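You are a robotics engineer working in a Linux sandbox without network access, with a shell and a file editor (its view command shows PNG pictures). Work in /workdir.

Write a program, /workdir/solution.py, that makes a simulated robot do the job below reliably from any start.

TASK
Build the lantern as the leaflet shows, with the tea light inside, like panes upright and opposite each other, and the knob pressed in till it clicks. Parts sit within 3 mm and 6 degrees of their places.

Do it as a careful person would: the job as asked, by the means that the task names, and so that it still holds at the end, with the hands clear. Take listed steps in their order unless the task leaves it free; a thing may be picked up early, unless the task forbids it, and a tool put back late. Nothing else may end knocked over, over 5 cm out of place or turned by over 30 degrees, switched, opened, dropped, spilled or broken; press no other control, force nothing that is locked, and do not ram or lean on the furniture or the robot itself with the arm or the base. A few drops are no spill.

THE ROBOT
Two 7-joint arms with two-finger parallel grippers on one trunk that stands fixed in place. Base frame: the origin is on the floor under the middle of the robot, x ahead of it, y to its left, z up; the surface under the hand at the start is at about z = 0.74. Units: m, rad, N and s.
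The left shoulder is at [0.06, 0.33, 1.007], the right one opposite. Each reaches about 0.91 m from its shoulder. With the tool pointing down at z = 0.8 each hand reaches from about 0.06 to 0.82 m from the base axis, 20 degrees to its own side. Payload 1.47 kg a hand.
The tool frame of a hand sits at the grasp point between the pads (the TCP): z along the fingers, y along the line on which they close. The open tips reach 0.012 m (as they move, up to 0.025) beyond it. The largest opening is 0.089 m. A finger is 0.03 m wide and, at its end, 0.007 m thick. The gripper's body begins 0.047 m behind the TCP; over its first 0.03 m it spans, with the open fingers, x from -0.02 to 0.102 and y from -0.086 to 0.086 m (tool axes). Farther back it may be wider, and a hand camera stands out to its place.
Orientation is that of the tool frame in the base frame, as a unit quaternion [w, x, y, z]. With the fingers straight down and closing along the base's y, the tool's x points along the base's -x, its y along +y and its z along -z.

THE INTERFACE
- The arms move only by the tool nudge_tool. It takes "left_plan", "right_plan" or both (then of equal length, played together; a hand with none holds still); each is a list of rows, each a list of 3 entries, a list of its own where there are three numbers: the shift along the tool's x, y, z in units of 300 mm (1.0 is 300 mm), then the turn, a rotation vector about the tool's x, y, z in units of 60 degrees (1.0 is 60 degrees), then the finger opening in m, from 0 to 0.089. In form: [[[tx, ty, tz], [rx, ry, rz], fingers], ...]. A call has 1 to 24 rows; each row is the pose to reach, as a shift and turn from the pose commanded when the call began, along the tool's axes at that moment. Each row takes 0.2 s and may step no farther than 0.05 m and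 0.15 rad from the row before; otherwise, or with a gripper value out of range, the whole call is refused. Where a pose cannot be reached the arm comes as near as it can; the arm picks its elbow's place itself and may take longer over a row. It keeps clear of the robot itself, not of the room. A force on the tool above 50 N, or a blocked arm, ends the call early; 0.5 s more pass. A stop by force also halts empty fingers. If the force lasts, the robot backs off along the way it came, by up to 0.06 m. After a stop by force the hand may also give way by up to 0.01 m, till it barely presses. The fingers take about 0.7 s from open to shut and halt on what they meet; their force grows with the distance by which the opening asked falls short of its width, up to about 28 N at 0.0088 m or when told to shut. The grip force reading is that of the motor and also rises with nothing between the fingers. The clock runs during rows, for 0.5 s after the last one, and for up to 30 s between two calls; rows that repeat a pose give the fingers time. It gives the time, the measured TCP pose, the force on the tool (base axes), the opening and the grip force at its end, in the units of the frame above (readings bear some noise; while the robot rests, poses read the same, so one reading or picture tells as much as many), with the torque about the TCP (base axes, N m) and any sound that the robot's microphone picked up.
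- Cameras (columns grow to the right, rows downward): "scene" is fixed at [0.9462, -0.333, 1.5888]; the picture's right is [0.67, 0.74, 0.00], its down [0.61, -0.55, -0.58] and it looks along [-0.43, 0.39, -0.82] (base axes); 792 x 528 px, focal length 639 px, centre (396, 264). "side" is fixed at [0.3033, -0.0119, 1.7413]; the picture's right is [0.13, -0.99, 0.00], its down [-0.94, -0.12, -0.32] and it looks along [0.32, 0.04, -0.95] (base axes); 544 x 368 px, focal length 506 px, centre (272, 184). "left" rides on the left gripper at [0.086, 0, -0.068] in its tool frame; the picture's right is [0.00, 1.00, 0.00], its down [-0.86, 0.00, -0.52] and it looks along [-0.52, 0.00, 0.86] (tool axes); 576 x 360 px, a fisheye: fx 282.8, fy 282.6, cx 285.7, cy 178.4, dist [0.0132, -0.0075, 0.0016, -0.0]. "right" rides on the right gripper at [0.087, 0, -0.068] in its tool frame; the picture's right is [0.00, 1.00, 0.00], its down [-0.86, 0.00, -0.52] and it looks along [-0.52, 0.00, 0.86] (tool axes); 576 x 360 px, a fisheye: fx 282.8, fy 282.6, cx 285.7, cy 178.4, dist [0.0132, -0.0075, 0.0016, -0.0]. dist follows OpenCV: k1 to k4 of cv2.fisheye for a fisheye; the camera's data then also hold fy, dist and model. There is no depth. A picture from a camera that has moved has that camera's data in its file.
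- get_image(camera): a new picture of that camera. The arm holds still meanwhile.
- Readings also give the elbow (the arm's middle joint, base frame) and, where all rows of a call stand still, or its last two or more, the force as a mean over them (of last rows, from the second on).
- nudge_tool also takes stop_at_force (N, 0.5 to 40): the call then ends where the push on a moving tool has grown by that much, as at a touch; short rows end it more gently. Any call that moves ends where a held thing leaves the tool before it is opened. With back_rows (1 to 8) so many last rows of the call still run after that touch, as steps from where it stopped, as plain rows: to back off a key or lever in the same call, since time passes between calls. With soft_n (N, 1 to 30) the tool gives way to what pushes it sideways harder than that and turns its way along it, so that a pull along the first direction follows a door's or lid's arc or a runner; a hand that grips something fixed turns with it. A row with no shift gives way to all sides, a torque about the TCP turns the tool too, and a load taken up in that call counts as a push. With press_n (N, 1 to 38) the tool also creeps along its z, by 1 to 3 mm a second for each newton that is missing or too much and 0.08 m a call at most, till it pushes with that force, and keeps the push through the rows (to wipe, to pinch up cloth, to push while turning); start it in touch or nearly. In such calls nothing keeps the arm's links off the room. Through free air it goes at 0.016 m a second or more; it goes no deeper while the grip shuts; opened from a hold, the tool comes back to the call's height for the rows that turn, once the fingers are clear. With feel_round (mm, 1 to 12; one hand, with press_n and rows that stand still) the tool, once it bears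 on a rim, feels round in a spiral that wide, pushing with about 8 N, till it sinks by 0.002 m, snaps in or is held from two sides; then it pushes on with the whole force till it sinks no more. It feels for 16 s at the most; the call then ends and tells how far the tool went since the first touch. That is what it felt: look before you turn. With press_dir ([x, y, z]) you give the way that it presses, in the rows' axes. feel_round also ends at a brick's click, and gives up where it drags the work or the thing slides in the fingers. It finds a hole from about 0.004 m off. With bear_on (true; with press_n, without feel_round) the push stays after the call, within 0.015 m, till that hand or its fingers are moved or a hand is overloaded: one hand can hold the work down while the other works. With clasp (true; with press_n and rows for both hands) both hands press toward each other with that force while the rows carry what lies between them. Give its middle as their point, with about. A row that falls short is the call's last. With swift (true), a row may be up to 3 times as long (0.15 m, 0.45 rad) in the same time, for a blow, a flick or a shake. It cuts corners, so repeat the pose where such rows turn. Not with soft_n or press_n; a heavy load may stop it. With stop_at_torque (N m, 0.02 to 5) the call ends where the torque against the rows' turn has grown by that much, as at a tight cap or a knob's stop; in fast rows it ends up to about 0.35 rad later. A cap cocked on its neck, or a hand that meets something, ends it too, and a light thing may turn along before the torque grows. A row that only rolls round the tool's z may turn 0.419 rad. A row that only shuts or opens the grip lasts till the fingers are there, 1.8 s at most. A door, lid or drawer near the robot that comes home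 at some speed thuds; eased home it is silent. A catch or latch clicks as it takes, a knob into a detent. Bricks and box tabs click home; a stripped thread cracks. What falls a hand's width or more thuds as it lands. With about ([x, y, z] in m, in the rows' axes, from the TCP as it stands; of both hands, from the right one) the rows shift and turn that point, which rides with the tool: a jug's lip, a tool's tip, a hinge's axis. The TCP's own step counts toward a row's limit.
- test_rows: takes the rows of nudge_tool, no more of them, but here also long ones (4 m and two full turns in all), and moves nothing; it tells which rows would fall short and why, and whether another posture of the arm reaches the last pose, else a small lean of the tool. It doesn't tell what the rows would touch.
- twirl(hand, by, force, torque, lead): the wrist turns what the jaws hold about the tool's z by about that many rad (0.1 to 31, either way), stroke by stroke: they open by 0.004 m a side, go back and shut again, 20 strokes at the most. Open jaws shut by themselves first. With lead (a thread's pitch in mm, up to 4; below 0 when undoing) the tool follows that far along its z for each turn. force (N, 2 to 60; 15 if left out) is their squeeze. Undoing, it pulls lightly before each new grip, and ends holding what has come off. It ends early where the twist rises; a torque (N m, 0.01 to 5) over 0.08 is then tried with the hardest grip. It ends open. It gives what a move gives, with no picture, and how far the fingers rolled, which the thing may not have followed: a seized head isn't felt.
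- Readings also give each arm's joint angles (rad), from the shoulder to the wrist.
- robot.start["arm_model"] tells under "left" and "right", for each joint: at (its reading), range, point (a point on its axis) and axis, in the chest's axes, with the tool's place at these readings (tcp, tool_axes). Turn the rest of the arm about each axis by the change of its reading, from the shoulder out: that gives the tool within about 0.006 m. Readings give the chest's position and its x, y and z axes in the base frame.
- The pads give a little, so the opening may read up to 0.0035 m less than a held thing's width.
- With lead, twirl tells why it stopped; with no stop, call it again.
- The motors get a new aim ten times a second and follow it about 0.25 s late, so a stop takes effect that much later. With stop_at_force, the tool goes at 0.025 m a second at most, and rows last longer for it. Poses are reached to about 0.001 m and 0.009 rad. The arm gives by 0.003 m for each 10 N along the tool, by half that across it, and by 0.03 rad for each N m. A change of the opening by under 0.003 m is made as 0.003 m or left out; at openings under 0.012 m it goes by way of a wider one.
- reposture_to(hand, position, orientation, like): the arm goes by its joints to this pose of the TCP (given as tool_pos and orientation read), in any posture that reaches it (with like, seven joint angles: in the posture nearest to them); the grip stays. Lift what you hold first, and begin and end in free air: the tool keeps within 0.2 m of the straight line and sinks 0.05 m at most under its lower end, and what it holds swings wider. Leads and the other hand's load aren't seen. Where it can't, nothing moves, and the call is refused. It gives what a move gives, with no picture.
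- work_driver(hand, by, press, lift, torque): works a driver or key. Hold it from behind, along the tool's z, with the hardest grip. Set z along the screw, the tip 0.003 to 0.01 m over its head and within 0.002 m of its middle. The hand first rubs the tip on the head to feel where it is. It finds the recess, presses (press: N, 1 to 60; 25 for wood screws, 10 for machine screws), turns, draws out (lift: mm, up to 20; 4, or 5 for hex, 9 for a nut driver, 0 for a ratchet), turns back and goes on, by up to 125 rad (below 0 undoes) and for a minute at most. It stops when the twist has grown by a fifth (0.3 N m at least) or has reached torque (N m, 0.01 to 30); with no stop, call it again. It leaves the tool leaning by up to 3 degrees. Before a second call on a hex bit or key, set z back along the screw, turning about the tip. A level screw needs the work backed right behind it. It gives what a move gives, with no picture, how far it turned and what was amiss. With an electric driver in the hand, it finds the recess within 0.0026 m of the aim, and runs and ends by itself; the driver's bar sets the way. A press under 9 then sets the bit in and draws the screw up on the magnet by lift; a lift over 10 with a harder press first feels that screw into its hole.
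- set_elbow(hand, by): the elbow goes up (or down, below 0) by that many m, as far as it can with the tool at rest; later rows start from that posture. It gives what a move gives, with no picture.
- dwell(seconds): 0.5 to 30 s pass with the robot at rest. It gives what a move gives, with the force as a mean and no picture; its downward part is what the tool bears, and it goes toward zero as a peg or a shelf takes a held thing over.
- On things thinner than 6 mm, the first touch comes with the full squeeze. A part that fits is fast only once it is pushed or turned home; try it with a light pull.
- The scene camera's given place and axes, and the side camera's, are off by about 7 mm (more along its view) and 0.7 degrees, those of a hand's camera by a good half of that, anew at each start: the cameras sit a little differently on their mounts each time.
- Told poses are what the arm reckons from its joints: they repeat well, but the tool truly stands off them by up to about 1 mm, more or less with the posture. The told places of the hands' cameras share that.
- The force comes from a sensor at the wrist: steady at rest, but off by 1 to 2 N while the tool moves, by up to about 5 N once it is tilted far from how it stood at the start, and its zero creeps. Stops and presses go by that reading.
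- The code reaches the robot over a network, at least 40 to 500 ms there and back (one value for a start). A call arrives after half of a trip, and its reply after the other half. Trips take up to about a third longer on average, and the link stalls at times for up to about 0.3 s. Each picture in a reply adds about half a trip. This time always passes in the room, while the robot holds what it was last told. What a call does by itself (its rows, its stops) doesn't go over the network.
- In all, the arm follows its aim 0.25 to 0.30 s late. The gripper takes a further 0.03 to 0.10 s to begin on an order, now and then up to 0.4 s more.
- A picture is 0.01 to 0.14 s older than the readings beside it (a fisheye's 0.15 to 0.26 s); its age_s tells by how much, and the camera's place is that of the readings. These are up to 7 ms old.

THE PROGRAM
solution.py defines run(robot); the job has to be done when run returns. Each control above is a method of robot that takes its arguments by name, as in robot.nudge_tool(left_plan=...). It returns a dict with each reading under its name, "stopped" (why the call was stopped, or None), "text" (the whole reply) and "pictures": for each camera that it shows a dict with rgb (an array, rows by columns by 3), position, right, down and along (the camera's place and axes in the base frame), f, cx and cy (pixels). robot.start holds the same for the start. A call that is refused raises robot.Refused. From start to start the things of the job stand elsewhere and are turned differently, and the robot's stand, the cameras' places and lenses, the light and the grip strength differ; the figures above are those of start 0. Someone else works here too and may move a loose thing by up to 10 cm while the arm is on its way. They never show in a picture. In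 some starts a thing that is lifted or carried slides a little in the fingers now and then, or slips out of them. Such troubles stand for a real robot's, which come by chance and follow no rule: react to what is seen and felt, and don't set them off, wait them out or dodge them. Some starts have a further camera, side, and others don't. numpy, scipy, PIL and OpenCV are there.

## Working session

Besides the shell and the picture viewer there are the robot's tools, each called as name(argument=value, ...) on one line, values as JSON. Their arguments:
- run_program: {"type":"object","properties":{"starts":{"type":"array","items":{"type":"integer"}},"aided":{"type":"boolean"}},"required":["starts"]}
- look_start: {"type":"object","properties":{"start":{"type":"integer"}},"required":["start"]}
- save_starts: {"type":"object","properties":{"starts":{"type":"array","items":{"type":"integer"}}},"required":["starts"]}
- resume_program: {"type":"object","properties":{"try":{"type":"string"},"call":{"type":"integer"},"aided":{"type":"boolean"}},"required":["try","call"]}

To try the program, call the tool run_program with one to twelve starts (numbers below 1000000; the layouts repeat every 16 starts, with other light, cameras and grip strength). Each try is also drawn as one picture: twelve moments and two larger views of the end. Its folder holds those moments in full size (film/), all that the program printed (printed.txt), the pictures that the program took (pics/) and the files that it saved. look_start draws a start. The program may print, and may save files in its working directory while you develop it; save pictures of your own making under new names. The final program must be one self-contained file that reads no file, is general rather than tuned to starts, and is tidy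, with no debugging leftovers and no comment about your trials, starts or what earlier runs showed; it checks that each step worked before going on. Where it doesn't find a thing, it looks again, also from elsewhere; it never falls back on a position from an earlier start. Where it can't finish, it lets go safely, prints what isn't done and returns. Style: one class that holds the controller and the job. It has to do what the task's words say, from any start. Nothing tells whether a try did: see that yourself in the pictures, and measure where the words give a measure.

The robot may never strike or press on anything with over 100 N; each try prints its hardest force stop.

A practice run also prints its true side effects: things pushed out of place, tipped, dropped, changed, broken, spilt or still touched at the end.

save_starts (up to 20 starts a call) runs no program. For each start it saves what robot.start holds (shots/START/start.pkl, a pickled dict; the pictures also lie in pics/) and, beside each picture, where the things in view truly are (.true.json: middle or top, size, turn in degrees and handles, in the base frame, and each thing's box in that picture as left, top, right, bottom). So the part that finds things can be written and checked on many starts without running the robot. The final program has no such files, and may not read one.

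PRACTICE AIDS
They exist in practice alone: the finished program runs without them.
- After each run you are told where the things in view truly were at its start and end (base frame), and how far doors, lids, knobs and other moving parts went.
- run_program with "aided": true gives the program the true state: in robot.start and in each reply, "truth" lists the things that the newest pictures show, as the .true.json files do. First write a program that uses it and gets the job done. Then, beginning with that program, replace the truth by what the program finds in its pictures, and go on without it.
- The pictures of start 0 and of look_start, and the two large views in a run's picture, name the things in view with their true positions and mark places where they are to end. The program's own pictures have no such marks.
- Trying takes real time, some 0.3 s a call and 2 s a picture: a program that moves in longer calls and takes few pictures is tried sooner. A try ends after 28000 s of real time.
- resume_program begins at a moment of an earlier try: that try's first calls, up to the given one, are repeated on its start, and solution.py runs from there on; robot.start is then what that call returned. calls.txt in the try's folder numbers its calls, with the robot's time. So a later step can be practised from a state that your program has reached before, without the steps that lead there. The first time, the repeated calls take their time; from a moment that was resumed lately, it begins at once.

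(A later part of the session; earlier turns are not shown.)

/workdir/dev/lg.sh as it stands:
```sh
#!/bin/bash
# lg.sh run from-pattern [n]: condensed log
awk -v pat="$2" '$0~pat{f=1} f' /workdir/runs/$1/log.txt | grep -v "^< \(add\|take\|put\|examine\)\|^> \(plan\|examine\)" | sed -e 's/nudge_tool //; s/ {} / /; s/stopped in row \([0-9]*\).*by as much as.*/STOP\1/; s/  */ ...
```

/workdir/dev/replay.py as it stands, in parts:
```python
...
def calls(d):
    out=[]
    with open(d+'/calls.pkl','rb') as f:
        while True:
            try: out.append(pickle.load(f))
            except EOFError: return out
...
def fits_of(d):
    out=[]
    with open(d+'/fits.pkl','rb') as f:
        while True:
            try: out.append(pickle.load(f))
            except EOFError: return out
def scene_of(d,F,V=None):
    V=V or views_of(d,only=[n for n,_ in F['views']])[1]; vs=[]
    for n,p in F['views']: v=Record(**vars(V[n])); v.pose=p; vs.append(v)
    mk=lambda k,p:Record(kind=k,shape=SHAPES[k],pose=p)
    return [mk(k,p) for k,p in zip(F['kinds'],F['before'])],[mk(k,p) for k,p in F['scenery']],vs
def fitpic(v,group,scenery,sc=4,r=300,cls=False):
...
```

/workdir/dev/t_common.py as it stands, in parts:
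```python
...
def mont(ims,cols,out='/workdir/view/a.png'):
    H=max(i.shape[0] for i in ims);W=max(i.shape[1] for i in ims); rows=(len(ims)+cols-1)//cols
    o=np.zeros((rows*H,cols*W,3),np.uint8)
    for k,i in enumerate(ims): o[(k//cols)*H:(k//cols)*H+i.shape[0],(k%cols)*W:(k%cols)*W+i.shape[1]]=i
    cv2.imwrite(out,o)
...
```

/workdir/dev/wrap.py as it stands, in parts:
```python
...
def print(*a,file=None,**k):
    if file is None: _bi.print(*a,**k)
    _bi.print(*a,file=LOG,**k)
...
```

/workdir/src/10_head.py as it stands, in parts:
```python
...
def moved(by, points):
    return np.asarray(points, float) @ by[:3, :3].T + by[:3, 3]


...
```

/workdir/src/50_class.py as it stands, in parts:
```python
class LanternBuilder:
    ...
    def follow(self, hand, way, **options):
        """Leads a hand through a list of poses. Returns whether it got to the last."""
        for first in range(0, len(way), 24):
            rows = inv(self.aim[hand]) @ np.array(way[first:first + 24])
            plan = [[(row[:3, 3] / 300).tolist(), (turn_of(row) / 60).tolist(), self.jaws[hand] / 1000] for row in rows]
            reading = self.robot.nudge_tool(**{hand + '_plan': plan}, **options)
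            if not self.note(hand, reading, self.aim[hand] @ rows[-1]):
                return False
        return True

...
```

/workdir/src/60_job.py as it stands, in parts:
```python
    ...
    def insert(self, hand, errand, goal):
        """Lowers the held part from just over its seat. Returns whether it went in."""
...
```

```bash
cd /workdir/dev && cat > knobs.py <<'EOF'
from replay import *
import re
for run in sys.argv[1:]:
    d='/workdir/runs/'+run; C=calls(d); L=open(d+'/log.txt').read().split('\n')
    spans=[];on=False
    for l in L:
        if re.match(r"> put \[.*knob|> press_knob",l): on=True; spans.append([l[:12]])
        elif l.startswith(('< put','< press_knob','Setback')): on=False
        elif on and l.startswith('#'): spans[-1].append(int(l[1:].split()[0]))
    print('==',run)
    for sp in spans:
        print(' ',sp[0]); last=None
        for n in sp[1:]:
            name,kw,r=C[n]
            if isinstance(r,str): continue
            T={t['name']:t for t in r.get('truth') or []}
            if name=='get_image':
                if 'brass knob' in T and 'lantern roof' in T:
                    k,ro=T['brass knob'],T['lantern roof']; s=f"rel {(np.array(k['centre'])-ro['centre'])*1000-(0,0,29)} tilt {k.get('tilt')} yaw {k['yaw']}"
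                    if s!=last: print('    ',n,s); last=s
            elif 'press_n' in kw or 'stop_at_force' in kw or 'heard' in r['text']:
                h='left' if 'left_plan' in kw else 'right'; q=r[h+'_orientation']; R=Rotation.from_quat(np.roll(q,-1)).as_matrix()
                print('    ',n,kw.get('press_n','sink' if 'stop_at_force' in kw else ''),np.array(r[h+'_tool_pos'])*1000,r[h+'_wrist_force'],f"w{r[h+'_width']*1000:.1f} lean {np.degrees(np.arccos(-R[2,2])):.0f}",re.findall('heard.*',r['text']) or '')
EOF
python knobs.py 022_start64 022_start65 022_start66 022_start67 022_start68 022_start69 022_start70 022_start71 021_start63 | cut -c1-130; python - <<'EOF'
import sys; sys.path.insert(0,'/workdir/dev')
from replay import *
C=calls('/workdir/runs/022_start64'); print([t for t in C[344][2]['truth'] if 'knob' in t['name'] or 'roof' in t['name']])
EOF
```

```text
== 022_start64
  > put ['left
     333 rel [-1.  0. 23.] tilt 2 yaw 67.0
     340 sink [607.5  52.  936.6] [-0.6, 0.4, -0.8] w17.6 lean 60 
     341 6 [607.7  51.8 935.5] [-1.1, 0.9, 4.9] w17.6 lean 60 
     342 11 [607.6  51.6 935.1] [-0.8, 2.0, 10.0] w17.6 lean 60 
     343 2 [607.4  51.9 935.2] [-0.3, 0.7, 1.6] w17.6 lean 60 
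     344 rel [1. 0. 5.] tilt 3 yaw 68.0
     346  [607.4  51.7 933.2] [-0.4, 0.3, -1.3] w27.2 lean 60 ['heard: thud']
     348 rel [  61.   33. -155.] tilt 35 yaw 174.0
== 022_start65
  > put ['left
     423 rel [-1.  0. 26.] tilt 1 yaw 133.0
     426 sink [499.8  93.1 927.8] [-0.4, 0.1, -0.1] w17.5 lean 79 
     427 6 [500.7  92.8 927.3] [-1.4, 0.2, 6.2] w17.5 lean 79 
     428 11 [500.2  92.8 926.7] [-1.3, 1.0, 11.4] w17.5 lean 79 
     429 2 [499.2  92.9 926.6] [0.5, -0.3, 2.9] w17.5 lean 79 
     430 rel [ 0. -1.  5.] tilt 2 yaw 133.0
  > press_knob
     440 rel [ 0. -1.  5.] tilt 2 yaw 133.0
     443 sink [514.1  85.9 953.8] [-0.3, -0.3, 0.8] w0.0 lean 0 
     444 9 [514.4  86.4 953.7] [-1.5, -0.7, 8.9] w0.0 lean 0 
     445 15 [514.3  86.4 953.3] [-1.8, -1.0, 14.5] w0.0 lean 1 
     446 21 [514.4  87.1 951.6] [-2.3, -1.9, 20.7] w0.0 lean 1 
     447 27 [514.8  86.7 948. ] [-3.2, -2.1, 24.4] w0.0 lean 1 ['heard: snap']
     448 2 [512.5  83.4 948.7] [0.5, 0.2, 2.7] w0.0 lean 0 
== 022_start66
  > put ['left
     459 rel [ 1.  1. 26.] tilt 1 yaw 137.0
     460 rel [ 0.  1. 26.] tilt 1 yaw 137.0
     463 sink [609.1  11.5 927.8] [0.2, 1.1, -0.6] w17.3 lean 79 
     464 6 [608.9  11.4 926.8] [-0.7, 1.7, 5.7] w17.3 lean 80 
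     465 11 [609.7  11.3 925.9] [-1.4, 2.3, 10.6] w17.3 lean 81 
     466 2 [609.   11.3 926.1] [0.1, 1.1, 1.6] w17.3 lean 80 
     467 rel [ 0. -1.  5.] tilt 1 yaw 137.0
     469  [607.7  11.8 924.2] [0.3, 0.8, -1.1] w27.2 lean 79 ['heard: thud']
     471 rel [-206.  -90. -154.] tilt 180 yaw -126.0
== 022_start67
  > put ['left
     336 rel [-1.  1. 22.] tilt 4 yaw 154.0
     339 sink [468.4 -36.  931. ] [-0.4, -0.2, 0.7] w17.3 lean 76 
     340 6 [468.7 -36.5 930.5] [-1.1, 0.5, 5.3] w17.3 lean 76 
     341 11 [468.5 -36.3 928.6] [-1.3, 0.9, 10.6] w17.3 lean 77 
     342 2 [468.  -35.2 928.9] [0.0, -0.7, 1.2] w17.3 lean 76 
     343 rel [0. 0. 3.] tilt 0 yaw 154.0
     344 rel [0. 0. 3.] tilt 0 yaw 153.0
     347 rel [-1.  0.  3.] tilt 0 yaw 153.0
  > press_knob
     352 rel [-1.  0.  3.] tilt 0 yaw 153.0
     355 sink [481.  -45.5 951.8] [0.2, 0.5, 0.6] w0.0 lean 0 
     356 9 [482.2 -44.6 951.6] [-0.5, 0.1, 9.6] w0.0 lean 1 
     357 15 [481.8 -45.2 948.4] [-1.9, -0.5, 14.5] w0.0 lean 1 ['heard: snap']
     358 2 [479.6 -47.2 948.9] [0.4, 0.7, 2.6] w0.0 lean 0 
== 022_start68
  > put ['left
     348 rel [ 0.  1. 26.] tilt 1 yaw 108.0
     355 sink [477.4 187.5 934.5] [0.4, -0.5, 0.8] w17.2 lean 62 
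     356 6 [478.  187.3 933.9] [-0.5, -0.6, 5.2] w17.2 lean 62 
     357 11 [478.  187.6 933.1] [-0.6, -0.3, 10.5] w17.2 lean 63 
     358 2 [476.8 187.7 933.2] [1.0, -0.6, 1.9] w17.2 lean 62 
     359 rel [0. 0. 4.] tilt 1 yaw 108.0
     363 rel [ 0. -1.  4.] tilt 1 yaw 108.0
  > press_knob
     367 rel [ 0. -1.  4.] tilt 1 yaw 108.0
     370 sink [478.7 167.5 952.5] [-0.1, -0.4, 1.8] w0.0 lean 0 
     371 9 [479.  167.1 952.4] [-0.5, 0.6, 9.1] w0.0 lean 0 
     372 15 [479.3 167.  950. ] [-1.2, 0.7, 12.9] w0.0 lean 0 
     373 21 [479.9 166.9 948.5] [-2.5, 1.0, 21.2] w0.0 lean 1 ['heard: snap']
     374 2 [476.1 168.5 948.6] [0.6, -0.5, 1.5] w0.0 lean 0 
== 022_start69
  > put ['left
     938 rel [-1. -1. 23.] tilt 1 yaw -137.0
     945 sink [509.   21.2 937.8] [-0.5, -0.6, 0.8] w18.0 lean 55 
     946 6 [508.8  21.2 937.7] [-0.6, -0.2, 6.2] w18.0 lean 55 
     947 11 [509.3  21.  937.1] [-1.5, 0.4, 10.1] w18.0 lean 56 
     948 2 [508.8  21.5 937.3] [-0.1, -0.6, 0.8] w18.0 lean 55 
     949 rel [0. 0. 5.] tilt 2 yaw -136.0
     951  [508.9  21.4 937.4] [-0.2, -0.4, 0.2] w27.6 lean 55 ['heard: thud']
     953 rel [ 221.  -20. -162.] tilt 79 yaw -105.0
  > put ['righ
     994 rel [-1.  1. 23.] tilt 1 yaw -6.0
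     998 sink [513.1  45.6 938. ] [0.7, -1.1, -0.7] w17.6 lean 56 
     999 6 [513.3  45.6 936.6] [-0.2, -1.1, 6.2] w17.6 lean 56 
     1000 11 [513.4  45.7 936.2] [-0.8, -1.4, 10.5] w17.6 lean 56 
     1001 2 [513.1  45.2 936.3] [1.0, -0.3, 1.6] w17.6 lean 56 
     1002 rel [0. 0. 5.] tilt 4 yaw -7.0
     1006 rel [ 48. -54. -36.] tilt 75 yaw 54.0
  > put ['left
     1054 rel [ 0.  0. 23.] tilt 1 yaw 115.0
     1057 sink [530.9  52.1 933.4] [-0.5, -0.2, 0.4] w17.6 lean 70 
     1058 6 [531.3  52.1 932.4] [-1.3, 0.3, 6.1] w17.6 lean 70 
     1059 11 [531.1  52.2 931.6] [-1.2, 0.7, 10.7] w17.6 lean 70 
     1060 2 [530.2  52.6 932.2] [-0.4, -0.9, 1.0] w17.6 lean 70 
     1061 rel [0. 0. 5.] tilt 1 yaw 115.0
     1065 rel [  57.  152. -162.] tilt 79 yaw -170.0
== 022_start70
  > put ['righ
     510 rel [ 0.  1. 27.] tilt 0 yaw 169.0
     516 sink [503.   -5.7 926.7] [3.7, -0.8, -1.6] w17.2 lean 80 
     517 6 [503.6  -5.6 925.8] [2.6, -1.5, 6.3] w17.2 lean 80 
     518 11 [503.2  -5.9 924.4] [2.8, -2.0, 10.2] w17.2 lean 81 
     519 2 [502.9  -5.6 924.7] [4.5, -1.4, 1.6] w17.2 lean 80 
     520 rel [0. 0. 4.] tilt 0 yaw 169.0
     524 rel [0. 0. 3.] tilt 0 yaw 169.0
  > press_knob
     528 rel [0. 0. 3.] tilt 0 yaw 169.0
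     531 sink [516.6   4.3 952. ] [-1.4, 0.4, 0.4] w0.0 lean 0 
     532 9 [517.8   4.  951.8] [-2.5, 0.9, 9.3] w0.0 lean 0 
     533 15 [517.1   3.9 951. ] [-3.1, 1.8, 14.6] w0.0 lean 1 
     534 21 [517.1   3.7 947.9] [-3.3, 2.3, 21.0] w0.0 lean 1 ['heard: snap']
     535 2 [515.4   5.2 948.2] [-0.5, 0.2, 2.8] w0.0 lean 0 
== 022_start71
  > put ['left
     385 rel [-1.  0. 27.] tilt 0 yaw 132.0
     392 sink [540.6 -19.5 926.6] [-0.1, -0.1, 1.7] w17.2 lean 78 
     393 6 [541.  -19.8 926.3] [-0.9, 0.5, 5.8] w17.2 lean 78 
     394 11 [540.5 -19.4 924.7] [-0.7, 0.7, 9.8] w17.2 lean 79 
     395 2 [540.4 -18.9 924.9] [0.3, -0.8, 2.2] w17.2 lean 78 
     396 rel [ 0. -1.  4.] tilt 1 yaw 132.0
     400 rel [0. 0. 4.] tilt 1 yaw 132.0
  > press_knob
     405 rel [0. 0. 4.] tilt 1 yaw 132.0
     408 sink [554.6 -28.2 951.6] [-0.4, -0.6, 1.2] w0.0 lean 0 
     409 9 [554.8 -28.6 951.6] [-1.3, 0.4, 8.8] w0.0 lean 0 
     410 15 [555.2 -28.3 947.4] [-2.0, 0.0, 11.4] w0.0 lean 1 ['heard: snap']
     411 2 [553.7 -28.2 947.6] [0.5, -1.0, 3.2] w0.0 lean 0 
== 021_start63
  > put ['left
     379 rel [ 0.  0. 27.] tilt 2 yaw 14.0
     382 sink [496.4 103.4 928.1] [-0.3, 0.1, 1.0] w17.2 lean 79 
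     383 6 [496.3 103.4 927.9] [-0.1, 0.7, 5.8] w17.2 lean 80 
     384 11 [496.5 103.6 926.8] [-0.2, 1.1, 10.3] w17.2 lean 80 
     385 2 [496.1 103.6 927.9] [-0.1, 0.1, 4.0] w17.2 lean 79 
     386 rel [0. 0. 6.] tilt 1 yaw 14.0
     389 rel [ 0.  0. 12.] tilt 1 yaw 14.0
     394 sink [495.6 102.5 928.5] [-0.1, 0.1, 1.1] w17.2 lean 77 
     395 6 [495.7 102.6 928.3] [-0.2, 0.5, 5.8] w17.2 lean 77 
     396 11 [495.5 102.3 927.3] [-0.3, 0.9, 10.3] w17.2 lean 78 
     397 2 [495.6 102.4 928.1] [-0.2, 0.2, 3.8] w17.2 lean 77 
     398 rel [0. 0. 6.] tilt 2 yaw 14.0
     401 rel [ 0.  0. 11.] tilt 2 yaw 14.0
     405 sink [495.5 103.1 928.7] [0.0, -0.3, 1.5] w17.2 lean 77 
     406 6 [495.7 102.9 928.2] [0.1, 0.2, 5.5] w17.2 lean 78 
     407 11 [495.9 102.7 927.3] [-0.4, 1.0, 10.3] w17.2 lean 78 
     408 2 [495.1 103.4 927.9] [0.3, -0.3, 2.1] w17.2 lean 78 
     409 rel [-1.  0.  5.] tilt 1 yaw 14.0
     412 rel [-1.  0. 11.] tilt 1 yaw 14.0
     418 sink [495.5 102.9 928.9] [-0.1, -0.1, 1.1] w17.2 lean 76 
     419 6 [495.5 102.8 928.9] [-0.5, 0.4, 5.5] w17.2 lean 76 
     420 11 [495.3 102.6 927.6] [-0.4, 1.0, 10.2] w17.2 lean 76 
     421 2 [495.6 103.1 927.7] [-0.4, -0.4, 1.5] w17.2 lean 76 
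     422 rel [0. 0. 5.] tilt 1 yaw 14.0
  > press_knob
     432 rel [0. 0. 5.] tilt 1 yaw 14.0
     435 sink [481.3  96.3 953.5] [0.3, -0.1, 0.5] w0.0 lean 0 
     436 9 [482.1  97.4 953.6] [0.2, -0.4, 9.1] w0.0 lean 0 
     437 15 [481.6  96.9 951.8] [-0.5, -0.8, 14.4] w0.0 lean 1 
     438 21 [482.2  97.4 951. ] [-0.6, -1.1, 21.3] w0.0 lean 1 
     439 27 [481.4  96.5 947.8] [-2.2, -2.6, 27.4] w0.0 lean 1 ['heard: snap']
     440 2 [480.5  93.6 948.3] [0.8, 1.0, 2.5] w0.0 lean 0 
[{'name': 'lantern roof', 'centre': [0.595, 0.034, 0.88], 'size': [0.072, 0.072, 0.04], 'yaw': 102.0, 'tilt': 0, 'foot_top_z': [0.859, 0.9]}, {'name': 'brass knob', 'centre': [0.596, 0.034, 0.914], 'size': [0.018, 0.018, 0.03], 'yaw': 68.0, 'tilt': 3, 'foot_top_z': [0.898, 0.93]}]
```

```bash
cd /workdir && for r in 017_start37 017_start48 018_start37 019_start37 020_start37; do echo == $r; grep -n "press_n\|^rel\|heard\|fit knob" runs/$r/log.txt | sed -e "s/'press_dir': \[[^]]*\]//; s/nudge_tool //; s/  */ /g; s/ at \[.*turned/ turned/; s/ERR.*yaw/yaw/" | cut -c1-120 | tail -22; done
```

```text
== 017_start37
1176: fit knob v=2 q=0.72 turned [0.36 0.26 0.06] yaw -12.3 tilt 0.7/3
1186: fit knob v=2 q=0.66 turned [ 0.51 0.64 -0.12] yaw -13.0 tilt 1.0/1
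1200: fit knob v=2 q=0.69 turned [ 0.22 0.04 -0.1 ] yaw -12.8 tilt 0.4/2
1210: fit knob v=2 q=0.54 turned [0.32 0.17 0.12] yaw -12.7 tilt 0.3/2
1222: fit knob v=2 q=0.71 turned [ 1.14 1.53 -0.22] yaw -13.1 tilt 2.3/2
1235: fit knob v=2 q=0.49 turned [-0.04 -0.17 0.08] yaw -12.8 tilt 0.2/2
1246: fit knob v=2 q=0.59 turned [0.35 0.37 0.05] yaw -13.8 tilt 0.9/0
1260: fit knob v=2 q=0.61 turned [-1.41 -2.13 0.07] yaw -13.6 tilt 2.9/2
1273: fit knob v=2 q=0.65 turned [ 0.86 0.95 -0.12] yaw -13.7 tilt 1.4/3
1283: fit knob v=2 q=0.65 turned [ 0.2 0.01 -0.03] yaw -13.2 tilt 0.5/1
1294: fit knob v=2 q=0.64 turned [ 0.86 0.7 -0.04] yaw -13.5 tilt 1.2/1
1306: fit knob v=2 q=0.64 turned [-0.3 -0.57 -0.07] yaw -14.0 tilt 0.7/1
1321: fit knob v=2 q=0.71 turned [-0.59 -0.99 0.17] yaw -13.9 tilt 1.1/1
1334: fit knob v=2 q=0.69 turned [ 0.26 -0.21 -0.01] yaw -14.0 tilt 0.3/1
1345: fit knob v=2 q=0.63 turned [-1.13 -1.3 0.05] yaw -13.3 tilt 1.9/3
1356: fit knob v=2 q=0.59 turned [ 0.32 -0.12 0.09] yaw -13.6 tilt 0.6/1
1368: fit knob v=2 q=0.61 turned [-0.52 -1.4 0.2 ] yaw -13.3 tilt 1.6/1
1378: fit knob v=2 q=0.70 turned [-1.69 -1.91 0.09] yaw -13.2 tilt 2.0/3
1392: fit knob v=2 q=0.61 turned [ 1.46 1.8 -0.1 ] yaw -13.7 tilt 2.5/2
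1404: fit knob v=2 q=0.67 turned [-1.12 -1.81 0.07] yaw -13.6 tilt 1.7/2
1414: fit knob v=2 q=0.71 turned [ 0.12 0.59 -0.09] yaw -13.7 tilt 0.4/1
1427: fit knob v=2 q=0.63 turned [-0.26 -0.7 0.06] yaw -13.7 tilt 0.6/1
== 017_start48
66: fit knob v=8 q=0.89 turned [ 0.78 -4.98 -4.56] yaw 30.8 tilt 78.0/79
71: fit knob v=8 q=0.90 turned [ 0.35 -1.48 -0.13] yaw 29.6 tilt 79.5/79
646: fit knob v=2 q=0.87 turned [-1.19 -1.06 -1.9 ] yaw 35.0 tilt 80.3/79
653: fit knob v=1 q=0.71 turned [-0.03 -0.02 -0.5 ] yaw 34.7 tilt 80.3/79
654: fit knob v=3 q=0.86 turned [-0.09 -0.09 0.03] yaw 35.7 tilt 80.4/79
670: fit knob v=2 q=0.39 turned [-0.38 0.13 0.01] yaw -15.8 tilt 0.5/2
680: fit knob v=2 q=0.30 turned [-1.38 1.15 0. ] yaw -15.7 tilt 2.0/2
692: fit knob v=2 q=0.75 turned [ 0.19 -0.81 0.07] yaw 29.7 tilt 1.1/1
700:#366 t=771.1 left n=8 {'press_n': 10} p=[593.7 35.4 952.1] w=0.0 F=[-0.9, 0.7, 9.5] 
701:#367 t=773.3 left n=8 {'press_n': 18} p=[594.9 35. 948.5] w=0.0 F=[-2.8, 1.5, 18.2] ['heard: snap']
702:#368 t=775.5 left n=8 {'press_n': 26} p=[595.9 34.8 948.5] w=0.0 F=[-3.6, 1.8, 25.9] 
703:#369 t=777.6 left n=8 {'press_n': 33} p=[596.6 34.7 948.3] w=0.0 F=[-4.1, 1.9, 32.4] 
704:#370 t=779.8 left n=8 {'press_n': 38} p=[597.7 33.9 948.4] w=0.0 F=[-4.5, 2.9, 37.4] 
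== 018_start37
10: fit knob v=2 q=0.84 turned [-2.21 0.89 -0.15] yaw -26.5 tilt 82.6/79
18: fit knob v=1 q=0.86 turned [ 0.16 -0.08 0.17] yaw -25.6 tilt 82.4/79
19: fit knob v=3 q=0.84 turned [ 0.11 -0.09 0.41] yaw -25.7 tilt 82.4/79
34: fit knob v=2 q=0.72 turned [-2.14 -4.35 0.03] yaw -7.2 tilt 4.9/4
35:rel [-1.62 -3.38 54.99]
42:#387 t=887.5 left n=4 {'press_n': 30, , 'feel_round': 3} p=[505.8 44.9 926.4] w=18.0 F=[-2.5, 0.5, 5.8] ['the left to
67: fit knob v=2 q=0.53 turned [ 1.53 1.74 -0.13] yaw -8.2 tilt 1.6/3
68:rel [-0.78 -0.21 38.58]
== 019_start37
10: fit knob v=2 q=0.84 turned [-1.09 2.24 0.97] yaw -13.5 tilt 82.5/79
18: fit knob v=1 q=0.89 turned [ 0.13 -0.08 -0.05] yaw -13.2 tilt 82.3/79
19: fit knob v=3 q=0.85 turned [ 0.02 -0.01 -0.34] yaw -13.8 tilt 82.5/79
34: fit knob v=2 q=0.75 turned [-3.18 -5.27 -0.1 ] yaw -5.1 tilt 6.4/5
35:rel [-2.46 -3.87 55.91]
38:#383 t=866.9 left n=5 {'press_n': 8, } p=[507.5 45.3 929.2] w=18.0 F=[-2.0, 1.6, 8.0] 
39:#384 t=868.6 left n=5 {'press_n': 14, } p=[507.3 45.4 928.9] w=18.0 F=[-2.4, 1.9, 13.1] 
40:#385 t=870.3 left n=5 {'press_n': 20, } p=[509. 44. 927.6] w=18.0 F=[-0.5, 0.8, 19.0] 
41:#386 t=872.0 left n=5 {'press_n': 27, } p=[509.5 43.2 917.6] w=17.5 F=[2.7, -2.0, 14.8] 
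42:#387 t=873.7 left n=5 {'press_n': 35, } p=[511.4 40.7 916.4] w=17.5 F=[2.9, -3.7, 33.1] 
48: fit knob v=2 q=0.38 turned [1.52 1.56 0.14] yaw -16.0 tilt 1.4/45
49:rel [ -7.79 -14.86 30.73]
50:#390 t=876.5 left n=3 {} p=[510.1 38.8 915.8] w=28.0 F=[1.5, -6.4, 32.3] ['heard: thud']
== 020_start37
134:#439 t=936.1 left n=5 {'press_n': 11, } p=[502.7 47.2 924.8] w=17.5 F=[-2.1, 1.7, 10.2] 
135:#440 t=937.8 left n=5 {'press_n': 2, } p=[502.6 47.4 925.2] w=17.5 F=[-0.2, 0.2, 1.4] 
141: fit knob v=2 q=0.51 turned [-0.05 -0.22 -0.14] yaw -6.9 tilt 0.6/3
142:rel [ 0.56 0.08 38.06]
149: fit knob v=2 q=0.61 turned [-1.65 -1.56 -0.01] yaw -7.0 tilt 2.4/2
150:rel [ 0.01 -0.64 40.27]
155:#450 t=948.5 left n=5 {'press_n': 3, } p=[503.1 46.2 926.8] w=17.5 F=[-1.2, 0.8, 2.0] 
156:#451 t=950.2 left n=5 {'press_n': 7, } p=[503.2 46.4 926.4] w=17.5 F=[-1.6, 0.4, 5.8] 
157:#452 t=951.9 left n=5 {'press_n': 11, } p=[503.3 46.2 925.7] w=17.5 F=[-1.9, 1.5, 10.2] 
158:#453 t=953.5 left n=5 {'press_n': 2, } p=[503.4 46.1 926. ] w=17.5 F=[-1.1, 0.6, 1.7] 
164: fit knob v=2 q=0.54 turned [-0.3 -0.76 0.04] yaw -7.3 tilt 1.0/1
165:rel [-0.41 -0.46 38.1 ]
172: fit knob v=2 q=0.57 turned [-0.93 -1.44 -0.01] yaw -8.1 tilt 2.4/1
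173:rel [-0.26 -0.79 40.32]
176:#461 t=961.5 left n=5 {'press_n': 3, } p=[503.9 46. 928.2] w=17.5 F=[-1.0, 0.9, 3.5] 
177:#462 t=963.2 left n=5 {'press_n': 7, } p=[503.6 45.9 927.3] w=17.5 F=[-0.3, 1.1, 5.9] 
178:#463 t=964.9 left n=5 {'press_n': 11, } p=[503.5 46. 926.6] w=17.5 F=[-1.3, 1.2, 10.5] 
179:#464 t=966.6 left n=5 {'press_n': 15, } p=[504.3 45.3 926. ] w=17.5 F=[-1.8, 1.0, 14.4] 
180:#465 t=968.3 left n=5 {'press_n': 19, } p=[505.2 44.7 923.8] w=17.5 F=[-0.8, -0.1, 18.5] 
181:#466 t=970.0 left n=5 {'press_n': 2, } p=[504.3 45.5 924.7] w=17.5 F=[0.1, -0.1, 2.6] 
187: fit knob v=2 q=0.58 turned [ 3.98 4.94 -0.1 ] yaw -9.3 tilt 6.2/7
188:rel [-0.66 -1.04 36.75]
```

```bash
cd /workdir && dev/lg.sh 022_start70 "> put .*post" 62 175 | grep -v "pic \|n=4 p"
```

```text
> put ['left', 'post']
#101 t=291.0 left n=10 p=[576.6 10.5 883.] w=18.0 F=[-0.5, -0.1, -0.6] 
#102 t=295.3 right n=16 p=[461.3 -187.5 914.9] w=88.8 F=[2.6, -1.7, -0.5] 
 fit base+ v=1 q=0.93 at [516.55 5.69 740.] moved [-0.57 0.54 -0.] turned [0.04 0.04 -0.01] ERR [-0.44 -0.31 0.02] yaw -0.1 tilt 0.1/0
 fit base+ v=1 q=0.92 at [516.04 5. 739.37] moved [-0.51 -0.69 -0.63] turned [-0.09 0.02 -0.15] ERR [-0.95 -0.99 -0.61] yaw -0.2 tilt 0.1/0
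 fit post v=2 q=0.78 at [575.89 11.12 783.] moved [-0.09 0.77 0.56] turned [0.71 0.35 -0.25] ERR [-0.5 -0.43 0.49] yaw -1.2 tilt 0.9/0
#105 t=298.3 left n=5 p=[575.2 10.6 864.9] w=18.0 F=[-0.6, 0.1, -0.4] 
#108 t=304.2 left n=14 {'stop_at_force': 8} p=[575.7 11.3 860.9] w=18.0 F=[-1.1, 0.3, -0.3] STOP8
height 6.8
#109 t=305.4 left n=2 p=[575.4 10.6 869.] w=18.0 F=[-0.7, -0.1, -0.7] 
 fit base+ v=1 q=0.94 at [516.31 5.57 739.81] moved [-0.24 -0.13 -0.19] turned [0.02 0.04 -0.02] ERR [-0.69 -0.44 -0.17] yaw -0.1 tilt 0.0/0
 fit base+ v=1 q=0.90 at [516.05 5.1 739.35] moved [-0.26 -0.46 -0.46] turned [-0.09 -0. -0.16] ERR [-0.94 -0.89 -0.62] yaw -0.2 tilt 0.1/0
 fit post v=2 q=0.80 at [575.7 10.13 768.58] moved [-0.48 0.09 -0.32] turned [0.02 0.07 0.07] ERR [-0.41 0.18 0.08] yaw -0.7 tilt 0.1/1
#112 t=307.9 left n=2 p=[575.3 10.9 864.3] w=18.0 F=[-0.5, 0.1, -0.4] 
#113 t=310.4 left n=14 {'stop_at_force': 8} p=[575.7 11. 861.2] w=18.0 F=[-0.7, 0.2, 0.5] STOP8
height 7.0
#114 t=311.8 left n=2 p=[575.4 10.7 867.8] w=18.0 F=[-0.5, -0.2, -0.6] 
 fit base+ v=1 q=0.94 at [516.38 5.74 739.93] moved [0.07 0.18 -0.07] turned [0.03 0.05 0.12] ERR [-0.61 -0.26 -0.04] yaw 0.0 tilt 0.1/0
 fit base+ v=1 q=0.92 at [515.79 5.38 739.29] moved [-0.59 -0.36 -0.65] turned [-0.12 0.01 0.05] ERR [-1.2 -0.61 -0.69] yaw 0.1 tilt 0.1/0
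 fit post v=2 q=0.84 at [575.44 10.72 767.79] moved [0.12 0.35 0.41] turned [0.41 0.28 0.11] ERR [-0.22 -0.68 0.29] yaw -0.0 tilt 0.6/0
#117 t=314.3 left n=2 p=[573.6 10. 864.5] w=18.0 F=[-0.6, -0.2, -0.4] 
#119 t=318.5 left n=14 {'stop_at_force': 8} p=[574.9 11.3 861.3] w=18.0 F=[-0.4, -0.1, -0.4] STOP8
height 7.4
#120 t=319.8 left n=2 p=[574.4 11.7 868.2] w=18.0 F=[-0.5, 0.1, -0.6] 
 fit base+ v=1 q=0.95 at [516.15 5.77 739.65] moved [-0.23 0.03 -0.35] turned [0.02 0.04 0.04] ERR [0.15 -0.23 -0.33] yaw 0.1 tilt 0.0/0
 fit base+ v=1 q=0.91 at [515.5 5.2 739.33] moved [-0.65 -0.57 -0.32] turned [-0.1 -0.01 -0.05] ERR [-0.5 -0.79 -0.64] yaw 0.0 tilt 0.1/0
 fit post v=2 q=0.82 at [574.77 10.9 767.69] moved [-0.02 -0.05 -0.5] turned [0.15 0.02 -0.34] ERR [-0.05 -0.23 0.19] yaw -0.4 tilt 0.2/0
#123 t=322.2 left n=2 p=[574.8 12.6 864.7] w=18.0 F=[-0.8, 0.0, -0.5] 
#127 t=329.8 left n=14 {'stop_at_force': 8} p=[575.5 12.2 860.] w=18.0 F=[-0.7, 0.2, -0.5] STOP9
height 5.9
#128 t=331.2 left n=3 p=[575.8 11.9 868.4] w=18.0 F=[-0.5, -0.3, -0.6] 
 fit base+ v=1 q=0.94 at [515.83 5.93 739.73] moved [-0.32 0.16 -0.27] turned [0.03 0.03 0.07] ERR [-0.17 -0.07 -0.25] yaw 0.1 tilt 0.0/0
 fit base+ v=1 q=0.93 at [515.47 5.25 739.29] moved [-0.35 -0.68 -0.44] turned [-0.13 0.05 -0.06] ERR [-0.52 -0.74 -0.68] yaw 0.1 tilt 0.1/0
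 fit post v=2 q=0.83 at [575.55 11.72 767.73] moved [-0.62 0.62 -0.17] turned [0.06 0.32 0.11] ERR [0.02 -0.45 0.22] yaw -0.8 tilt 0.6/0
#131 t=333.7 left n=2 p=[573.3 12.7 865.6] w=18.0 F=[-0.5, -0.2, -0.4] 
#133 t=339.0 left n=14 {'stop_at_force': 8} p=[574.3 11.7 854.3] w=18.0 F=[-0.5, 0.0, 0.3] STOP14
height -0.1
#134 t=340.6 left n=3 p=[573.5 11.7 854.6] w=28.4 F=[-0.7, 0.1, -0.3] 
#135 t=342.7 left n=6 p=[572.3 13.3 894.4] w=28.4 F=[-0.4, -0.2, -0.4] 
 fit base+ v=1 q=0.95 at [515.86 5.87 739.91] moved [0.04 -0.06 -0.09] turned [0.07 0.07 -0.05] ERR [-0.13 -0.14 -0.07] yaw 0.1 tilt 0.1/0
 fit base+ v=1 q=0.94 at [515.4 5.21 739.43] moved [-0.46 -0.66 -0.48] turned [-0.12 -0.04 0.04] ERR [-0.59 -0.79 -0.55] yaw 0.1 tilt 0.1/0
 fit post v=2 q=0.87 at [574.51 11.39 753.97] moved [-0.48 0.14 0.27] turned [0.41 0.34 0.28] ERR [-0.15 -0. 0.47] yaw -0.6 tilt 0.6/0
placed post 0.87 [0.6 0.1 0.1]
```

```bash
cd /workdir && grep -v "^#.*pic" runs/022_start69/log.txt | awk '/> put .*frame/{f=1} f' | sed -e 's/nudge_tool //; s/ {} / /; s/stopped in row \([0-9]*\).*by as much as.*/STOP\1/; s/  */ /g; s/\[ /[/g; s/ \]/]/g; s/moved.*ERR/ERR/' | cut -c1-150 | head -42
```

```text
> put ['left', 'frame']
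#288 t=687.9 left n=14 p=[563.8 27.1 912.6] w=32.8 F=[-0.1, -0.5, -0.7] 
#289 t=694.2 right n=24 p=[374.6 -318.9 1029.9] w=88.8 F=[0.5, -0.2, -0.2] 
#290 t=699.5 right n=23 p=[360.3 31.8 994.6] w=88.8 F=[0.9, 0.1, 0.4] 
 fit base+ v=1 q=0.40 at [523.54 34.49 740.] ERR [3.55 1.48 0.02] yaw 0.9 tilt 0.1/0
 fit base+ v=1 q=0.88 at [520.45 32.53 739.87] ERR [0.41 -0.47 -0.11] yaw -0.4 tilt 0.3/0
 fit post v=2 q=0.67 at [561.59 -12.08 753.93] ERR [4.32 1.96 0.43] yaw 0.9 tilt 0.3/0
 fit post v=2 q=0.39 at [569.97 71.52 754.39] ERR [2.95 2.44 0.89] yaw 2.2 tilt 0.1/0
 fit post v=2 q=0.82 at [487.14 80.5 754.13] ERR [2.57 0.4 0.62] yaw 0.5 tilt 0.6/0
 fit post v=2 q=0.84 at [476.87 -3.32 754.14] ERR [2.74 0.11 0.62] yaw 1.4 tilt 1.3/0
 fit frame v=2 q=0.66 at [521.73 32.29 887.69] ERR [0.77 0.27 0.19] yaw -0.5 tilt 0.7/0
#293 t=702.3 left n=5 p=[564.6 30.2 896.] w=32.8 F=[-0.4, -0.6, -0.6] 
#294 t=704.9 left n=14 {'stop_at_force': 8} p=[565.5 29.7 891.3] w=33.2 F=[-0.3, -0.3, -0.7] STOP10
height 6.7
#295 t=706.0 left n=2 p=[565. 30.2 898.7] w=33.2 F=[-0.4, -0.4, -0.9] 
 fit base+ v=1 q=0.47 at [524.71 35.03 740.24] ERR [4.71 2.03 0.26] yaw 1.7 tilt 0.0/0
 fit base+ v=1 q=0.81 at [520.07 32.73 740.32] ERR [0.04 -0.28 0.34] yaw -0.3 tilt 0.3/0
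 fit post v=2 q=0.00 at [563.45 -10.94 754.23] ERR [6.14 3.14 0.73] yaw 0.8 tilt 0.3/0
 fit post v=2 q=0.49 at [570.6 73.34 754.62] ERR [2.69 4.56 1.12] yaw 2.0 tilt 0.3/0
 fit post v=2 q=0.85 at [487.64 80.51 754.3] ERR [2.75 0.36 0.79] yaw 0.6 tilt 1.0/0
 fit post v=2 q=0.86 at [479.02 -3.73 754.4] ERR [4.93 -0.39 0.89] yaw 1.9 tilt 1.2/0
 fit frame v=2 q=0.55 at [523.13 34.13 874.82] ERR [1.25 0.23 1.31] yaw -0.5 tilt 2.7/3
 fit frame v=2 q=0.54 at [523.11 34.11 874.78] ERR [1.24 0.22 1.28] yaw -0.5 tilt 2.8/3
 fit frame v=2 q=0.53 at [523.02 34.17 874.83] ERR [1.14 0.27 1.33] yaw -0.4 tilt 2.6/3
 fit frame v=2 q=0.36 at [522.6 34.52 872.77] ERR [0.65 0.48 -0.73] yaw -0.1 tilt 1.1/3
 fit frame v=2 q=0.57 at [523.56 35.73 875.03] ERR [1.68 1.92 1.52] yaw 0.5 tilt 3.6/3
 fit frame v=2 q=0.36 at [523.14 34.53 872.7] ERR [1.19 0.47 -0.81] yaw -0.1 tilt 1.3/3
 fit frame v=2 q=0.10 at [523.65 33.35 863.62] ERR [1.65 -0.72 -9.88] yaw -0.7 tilt 1.0/3
 fit frame v=2 q=0.13 at [524.39 33.18 862.41] ERR [2.4 -0.42 -11.11] yaw -1.0 tilt 6.6/3
 fit frame v=2 q=0.31 at [522.85 34.74 871.06] ERR [0.88 0.59 -2.44] yaw -0.1 tilt 2.5/3
#298 t=709.2 left n=2 p=[564.3 30.8 895.6] w=33.2 F=[-0.7, -0.8, -0.7] 
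#299 t=710.6 left n=4 p=[565.8 31.8 895.5] w=33.2 F=[-0.4, -0.3, -0.7] 
#300 t=712.1 left n=4 p=[564.8 31.3 895.9] w=33.2 F=[0.0, -0.4, -0.9] 
#301 t=714.4 left n=14 {'stop_at_force': 8} p=[565.5 30.8 893.] w=33.2 F=[-0.3, -0.4, 0.4] STOP8
height 8.5
#302 t=715.4 left n=2 p=[565.1 31. 898.4] w=33.2 F=[-0.4, -0.3, -0.7] 
 fit base+ v=1 q=0.54 at [524.75 35.3 740.41] ERR [4.74 2.3 0.44] yaw 2.1 tilt 0.0/0
 fit base+ v=1 q=0.85 at [520.26 32.7 740.11] ERR [0.24 -0.3 0.14] yaw -0.4 tilt 0.2/0
 fit post v=2 q=0.00 at [563.78 -10.42 754.41] ERR [6.44 3.64 0.91] yaw 1.2 tilt 0.4/0
 fit post v=2 q=0.45 at [570.56 73.97 754.83] ERR [2.51 5.41 1.33] yaw 2.3 tilt 0.5/0
 fit post v=2 q=0.81 at [487.41 80.58 754.45] ERR [2.39 0.33 0.94] yaw 0.1 tilt 1.2/0
 fit post v=2 q=0.89 at [479.32 -3.94 754.54] ERR [5.25 -0.67 1.03] yaw 1.9 tilt 1.2/0
```

```bash
cd /workdir && cat > dev/lg2.sh <<'EOF'
#!/bin/bash
# lg2.sh run pattern nth nlines [width]: condensed log from the nth match on
awk -v pat="$2" -v k="$3" '$0~pat{c++} c>=k' /workdir/runs/$1/log.txt | grep -v "^< \(add\|take\|put\|examine\|fetch\|find\)\|^> \(plan\|examine\)\|^= state" | sed -e 's/nudge_tool //; s/ {} / /; s/stopped in row \([0-9]*\).*by as much as.*/STOP\1/; s/  */ /g; s/\[ /[/g; s/ \]/]/g; s/moved.*ERR/ERR/; s/, .press_dir[^]]*\]//; s/ t=[0-9.]*//; s/.stop_at_force.: /saf/' | awk '/ pic /{printf "%s ",$1; next} 1' | cut -c1-${5:-150} | head -$4
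EOF
chmod +x dev/lg2.sh; dev/lg2.sh 022_start65 "> put .*red pane" 1 46; cd dev; cat > t9.py <<'EOF'
from replay import *
d='/workdir/runs/022_start69'; F=[f for f in fits_of(d) if f['n']==292 and f['kinds'][0]=='base']
ims=[]
for f in F:
    g,sc,vs=scene_of(d,f); ims.append(fitpic(vs[0],g,sc,sc=3,r=400))
mont(ims,2)
EOF
python t9.py
```

```text
> put ['left', 'red pane']
#187 left n=16 p=[555.1 78.8 982.6] w=2.6 F=[-0.2, -0.1, -0.1] 
#188 right n=20 p=[634.4 -60.5 993.4] w=88.8 F=[1.9, -1.2, -0.2] 
#189 #190  fit base+ v=1 q=0.88 at [513.03 87.12 737.76] ERR [0.03 0.11 -2.21] yaw -0.3 tilt 0.0/0
 fit base+ v=1 q=0.93 at [511.84 88.02 738.47] ERR [-1.15 1.01 -1.5] yaw -0.6 tilt 0.1/0
 fit post v=2 q=0.93 at [544.14 36.91 752.13] ERR [0.02 -0.25 -1.37] yaw 0.9 tilt 0.2/0
 fit post v=2 q=0.80 at [563.91 118.29 752.5] ERR [0.98 0.2 -1.] yaw -0.3 tilt 0.1/0
 fit red pane v=2 q=0.72 at [554.57 78.65 884.12] ERR [-0.26 0.56 -1.88] yaw -1.0 tilt 0.2/0
#191 left n=5 p=[554.6 78.2 966.3] w=2.6 F=[-0.4, 0.1, -0.2] 
#192 left n=4 p=[553.5 77.3 966.6] w=2.6 F=[-0.1, 0.2, -0.2] 
#193 left n=4 p=[554.9 77.6 966.2] w=2.6 F=[-0.2, -0.1, -0.2] 
#194 left n=4 p=[554. 76.9 966.2] w=2.6 F=[-0.3, 0.0, 0.0] 
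#195 left n=4 p=[554.8 77.9 966.1] w=2.6 F=[-0.3, 0.1, -0.2] 
#196 left n=4 p=[553.6 77.6 966.5] w=2.6 F=[-0.6, 0.0, -0.2] 
#197 left n=24 {saf4} p=[554.5 78.1 887.1] w=2.6 F=[-0.6, 0.1, 0.1] 
#198 left n=12 {saf4} p=[554. 77.2 871.2] w=2.6 F=[-0.5, 0.2, -0.2] 
height -1.0
#199 left n=3 p=[554. 77.1 871.4] w=12.9 F=[-0.5, 0.2, 0.0] 
#200 left n=6 p=[553.6 77.7 911.6] w=12.9 F=[-0.5, 0.0, -0.3] 
#201 #202  fit base+ v=1 q=0.66 at [513.14 86.5 738.31] ERR [0.13 -0.5 -1.67] yaw -0.2 tilt 0.0/0
 fit base+ v=1 q=0.64 at [511.68 88.01 737.98] ERR [-1.32 1.02 -2.] yaw -0.8 tilt 0.1/0
 fit red pane v=2 q=0.69 at [555.55 78.43 752.29] ERR [-0.04 0.34 -1.75] yaw -2.6 tilt 2.1/0
placed red pane 0.69 [1.9 -1.1 -0.1]
 fit post v=2 q=0.86 at [544.4 35.82 753.52] ERR [0.81 -0.94 -1.44] yaw -0.1 tilt 7.6/7
 fit post v=2 q=0.55 at [564.16 117.76 752.85] ERR [1.11 -0.36 -0.65] yaw 0.0 tilt 0.1/0
 fit post v=2 q=0.84 at [481.59 137.19 752.61] ERR [-0.54 -0.88 -0.89] yaw -0.6 tilt 0.2/0
 fit post v=2 q=0.90 at [462.21 55.32 752.67] ERR [0.23 -0.7 -0.83] yaw 0.8 tilt 0.0/0
> fetch ['post']
#203 right n=20 p=[370.3 -539.8 1059.1] w=88.8 F=[0.0, 0.1, -0.1] 
#204 left n=7 p=[537.2 1.2 905.9] w=88.8 F=[-0.5, 0.2, 0.0] 
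#205 #206 left n=18 p=[557.9 17.2 908.5] w=88.8 F=[-0.4, 0.2, -0.1] 
#207 #208 left n=20 p=[524.2 22.2 908.9] w=88.8 F=[-0.6, 0.0, 0.0] 
#209 #210 left n=11 p=[539.4 10.4 908.9] w=88.8 F=[-0.3, -0.1, -0.1] 
#211  fit post v=4 q=0.72 at [544.03 36.2 754.55] ERR [0.53 -0.41 -0.39] yaw -0.3 tilt 7.4/7
< plan 0.8s ('right', 3, 18, 0, 0, 7, 0)
> take ['post']
#212 left n=24 p=[369.2 539.4 1059.1] w=88.8 F=[-0.1, -0.1, -0.1] 
#213 left n=1 p=[369.3 540.8 1059.3] w=88.8 F=[-0.3, -0.1, -0.1] 
#214 right n=21 p=[538.5 18.5 891.4] w=34.0 F=[0.4, 0.3, -0.3] 
#215  fit post v=1 q=0.78 at [542.99 36.62 754.61] ERR [-0.57 0.06 -0.33] yaw -0.8 tilt 7.4/7
 fit post v=5 q=0.64 at [543.85 36.18 754.6] ERR [0.45 -0.39 -0.33] yaw -0.5 tilt 7.3/7
#216 right n=2 p=[539.1 20. 882.9] w=34.0 F=[0.3, 0.0, -0.2] 
#217 right n=10 {saf5} p=[540.7 23.2 853.2] w=34.0 F=[0.5, -0.1, 0.0] 
#218 right n=3 p=[541.6 23.7 853.3] w=18.2 F=[0.2, 0.0, 0.4] 
#219 right n=22 p=[541.3 23.4 978.6] w=18.2 F=[0.4, -0.1, -0.4] 
> put ['right', 'post']
```

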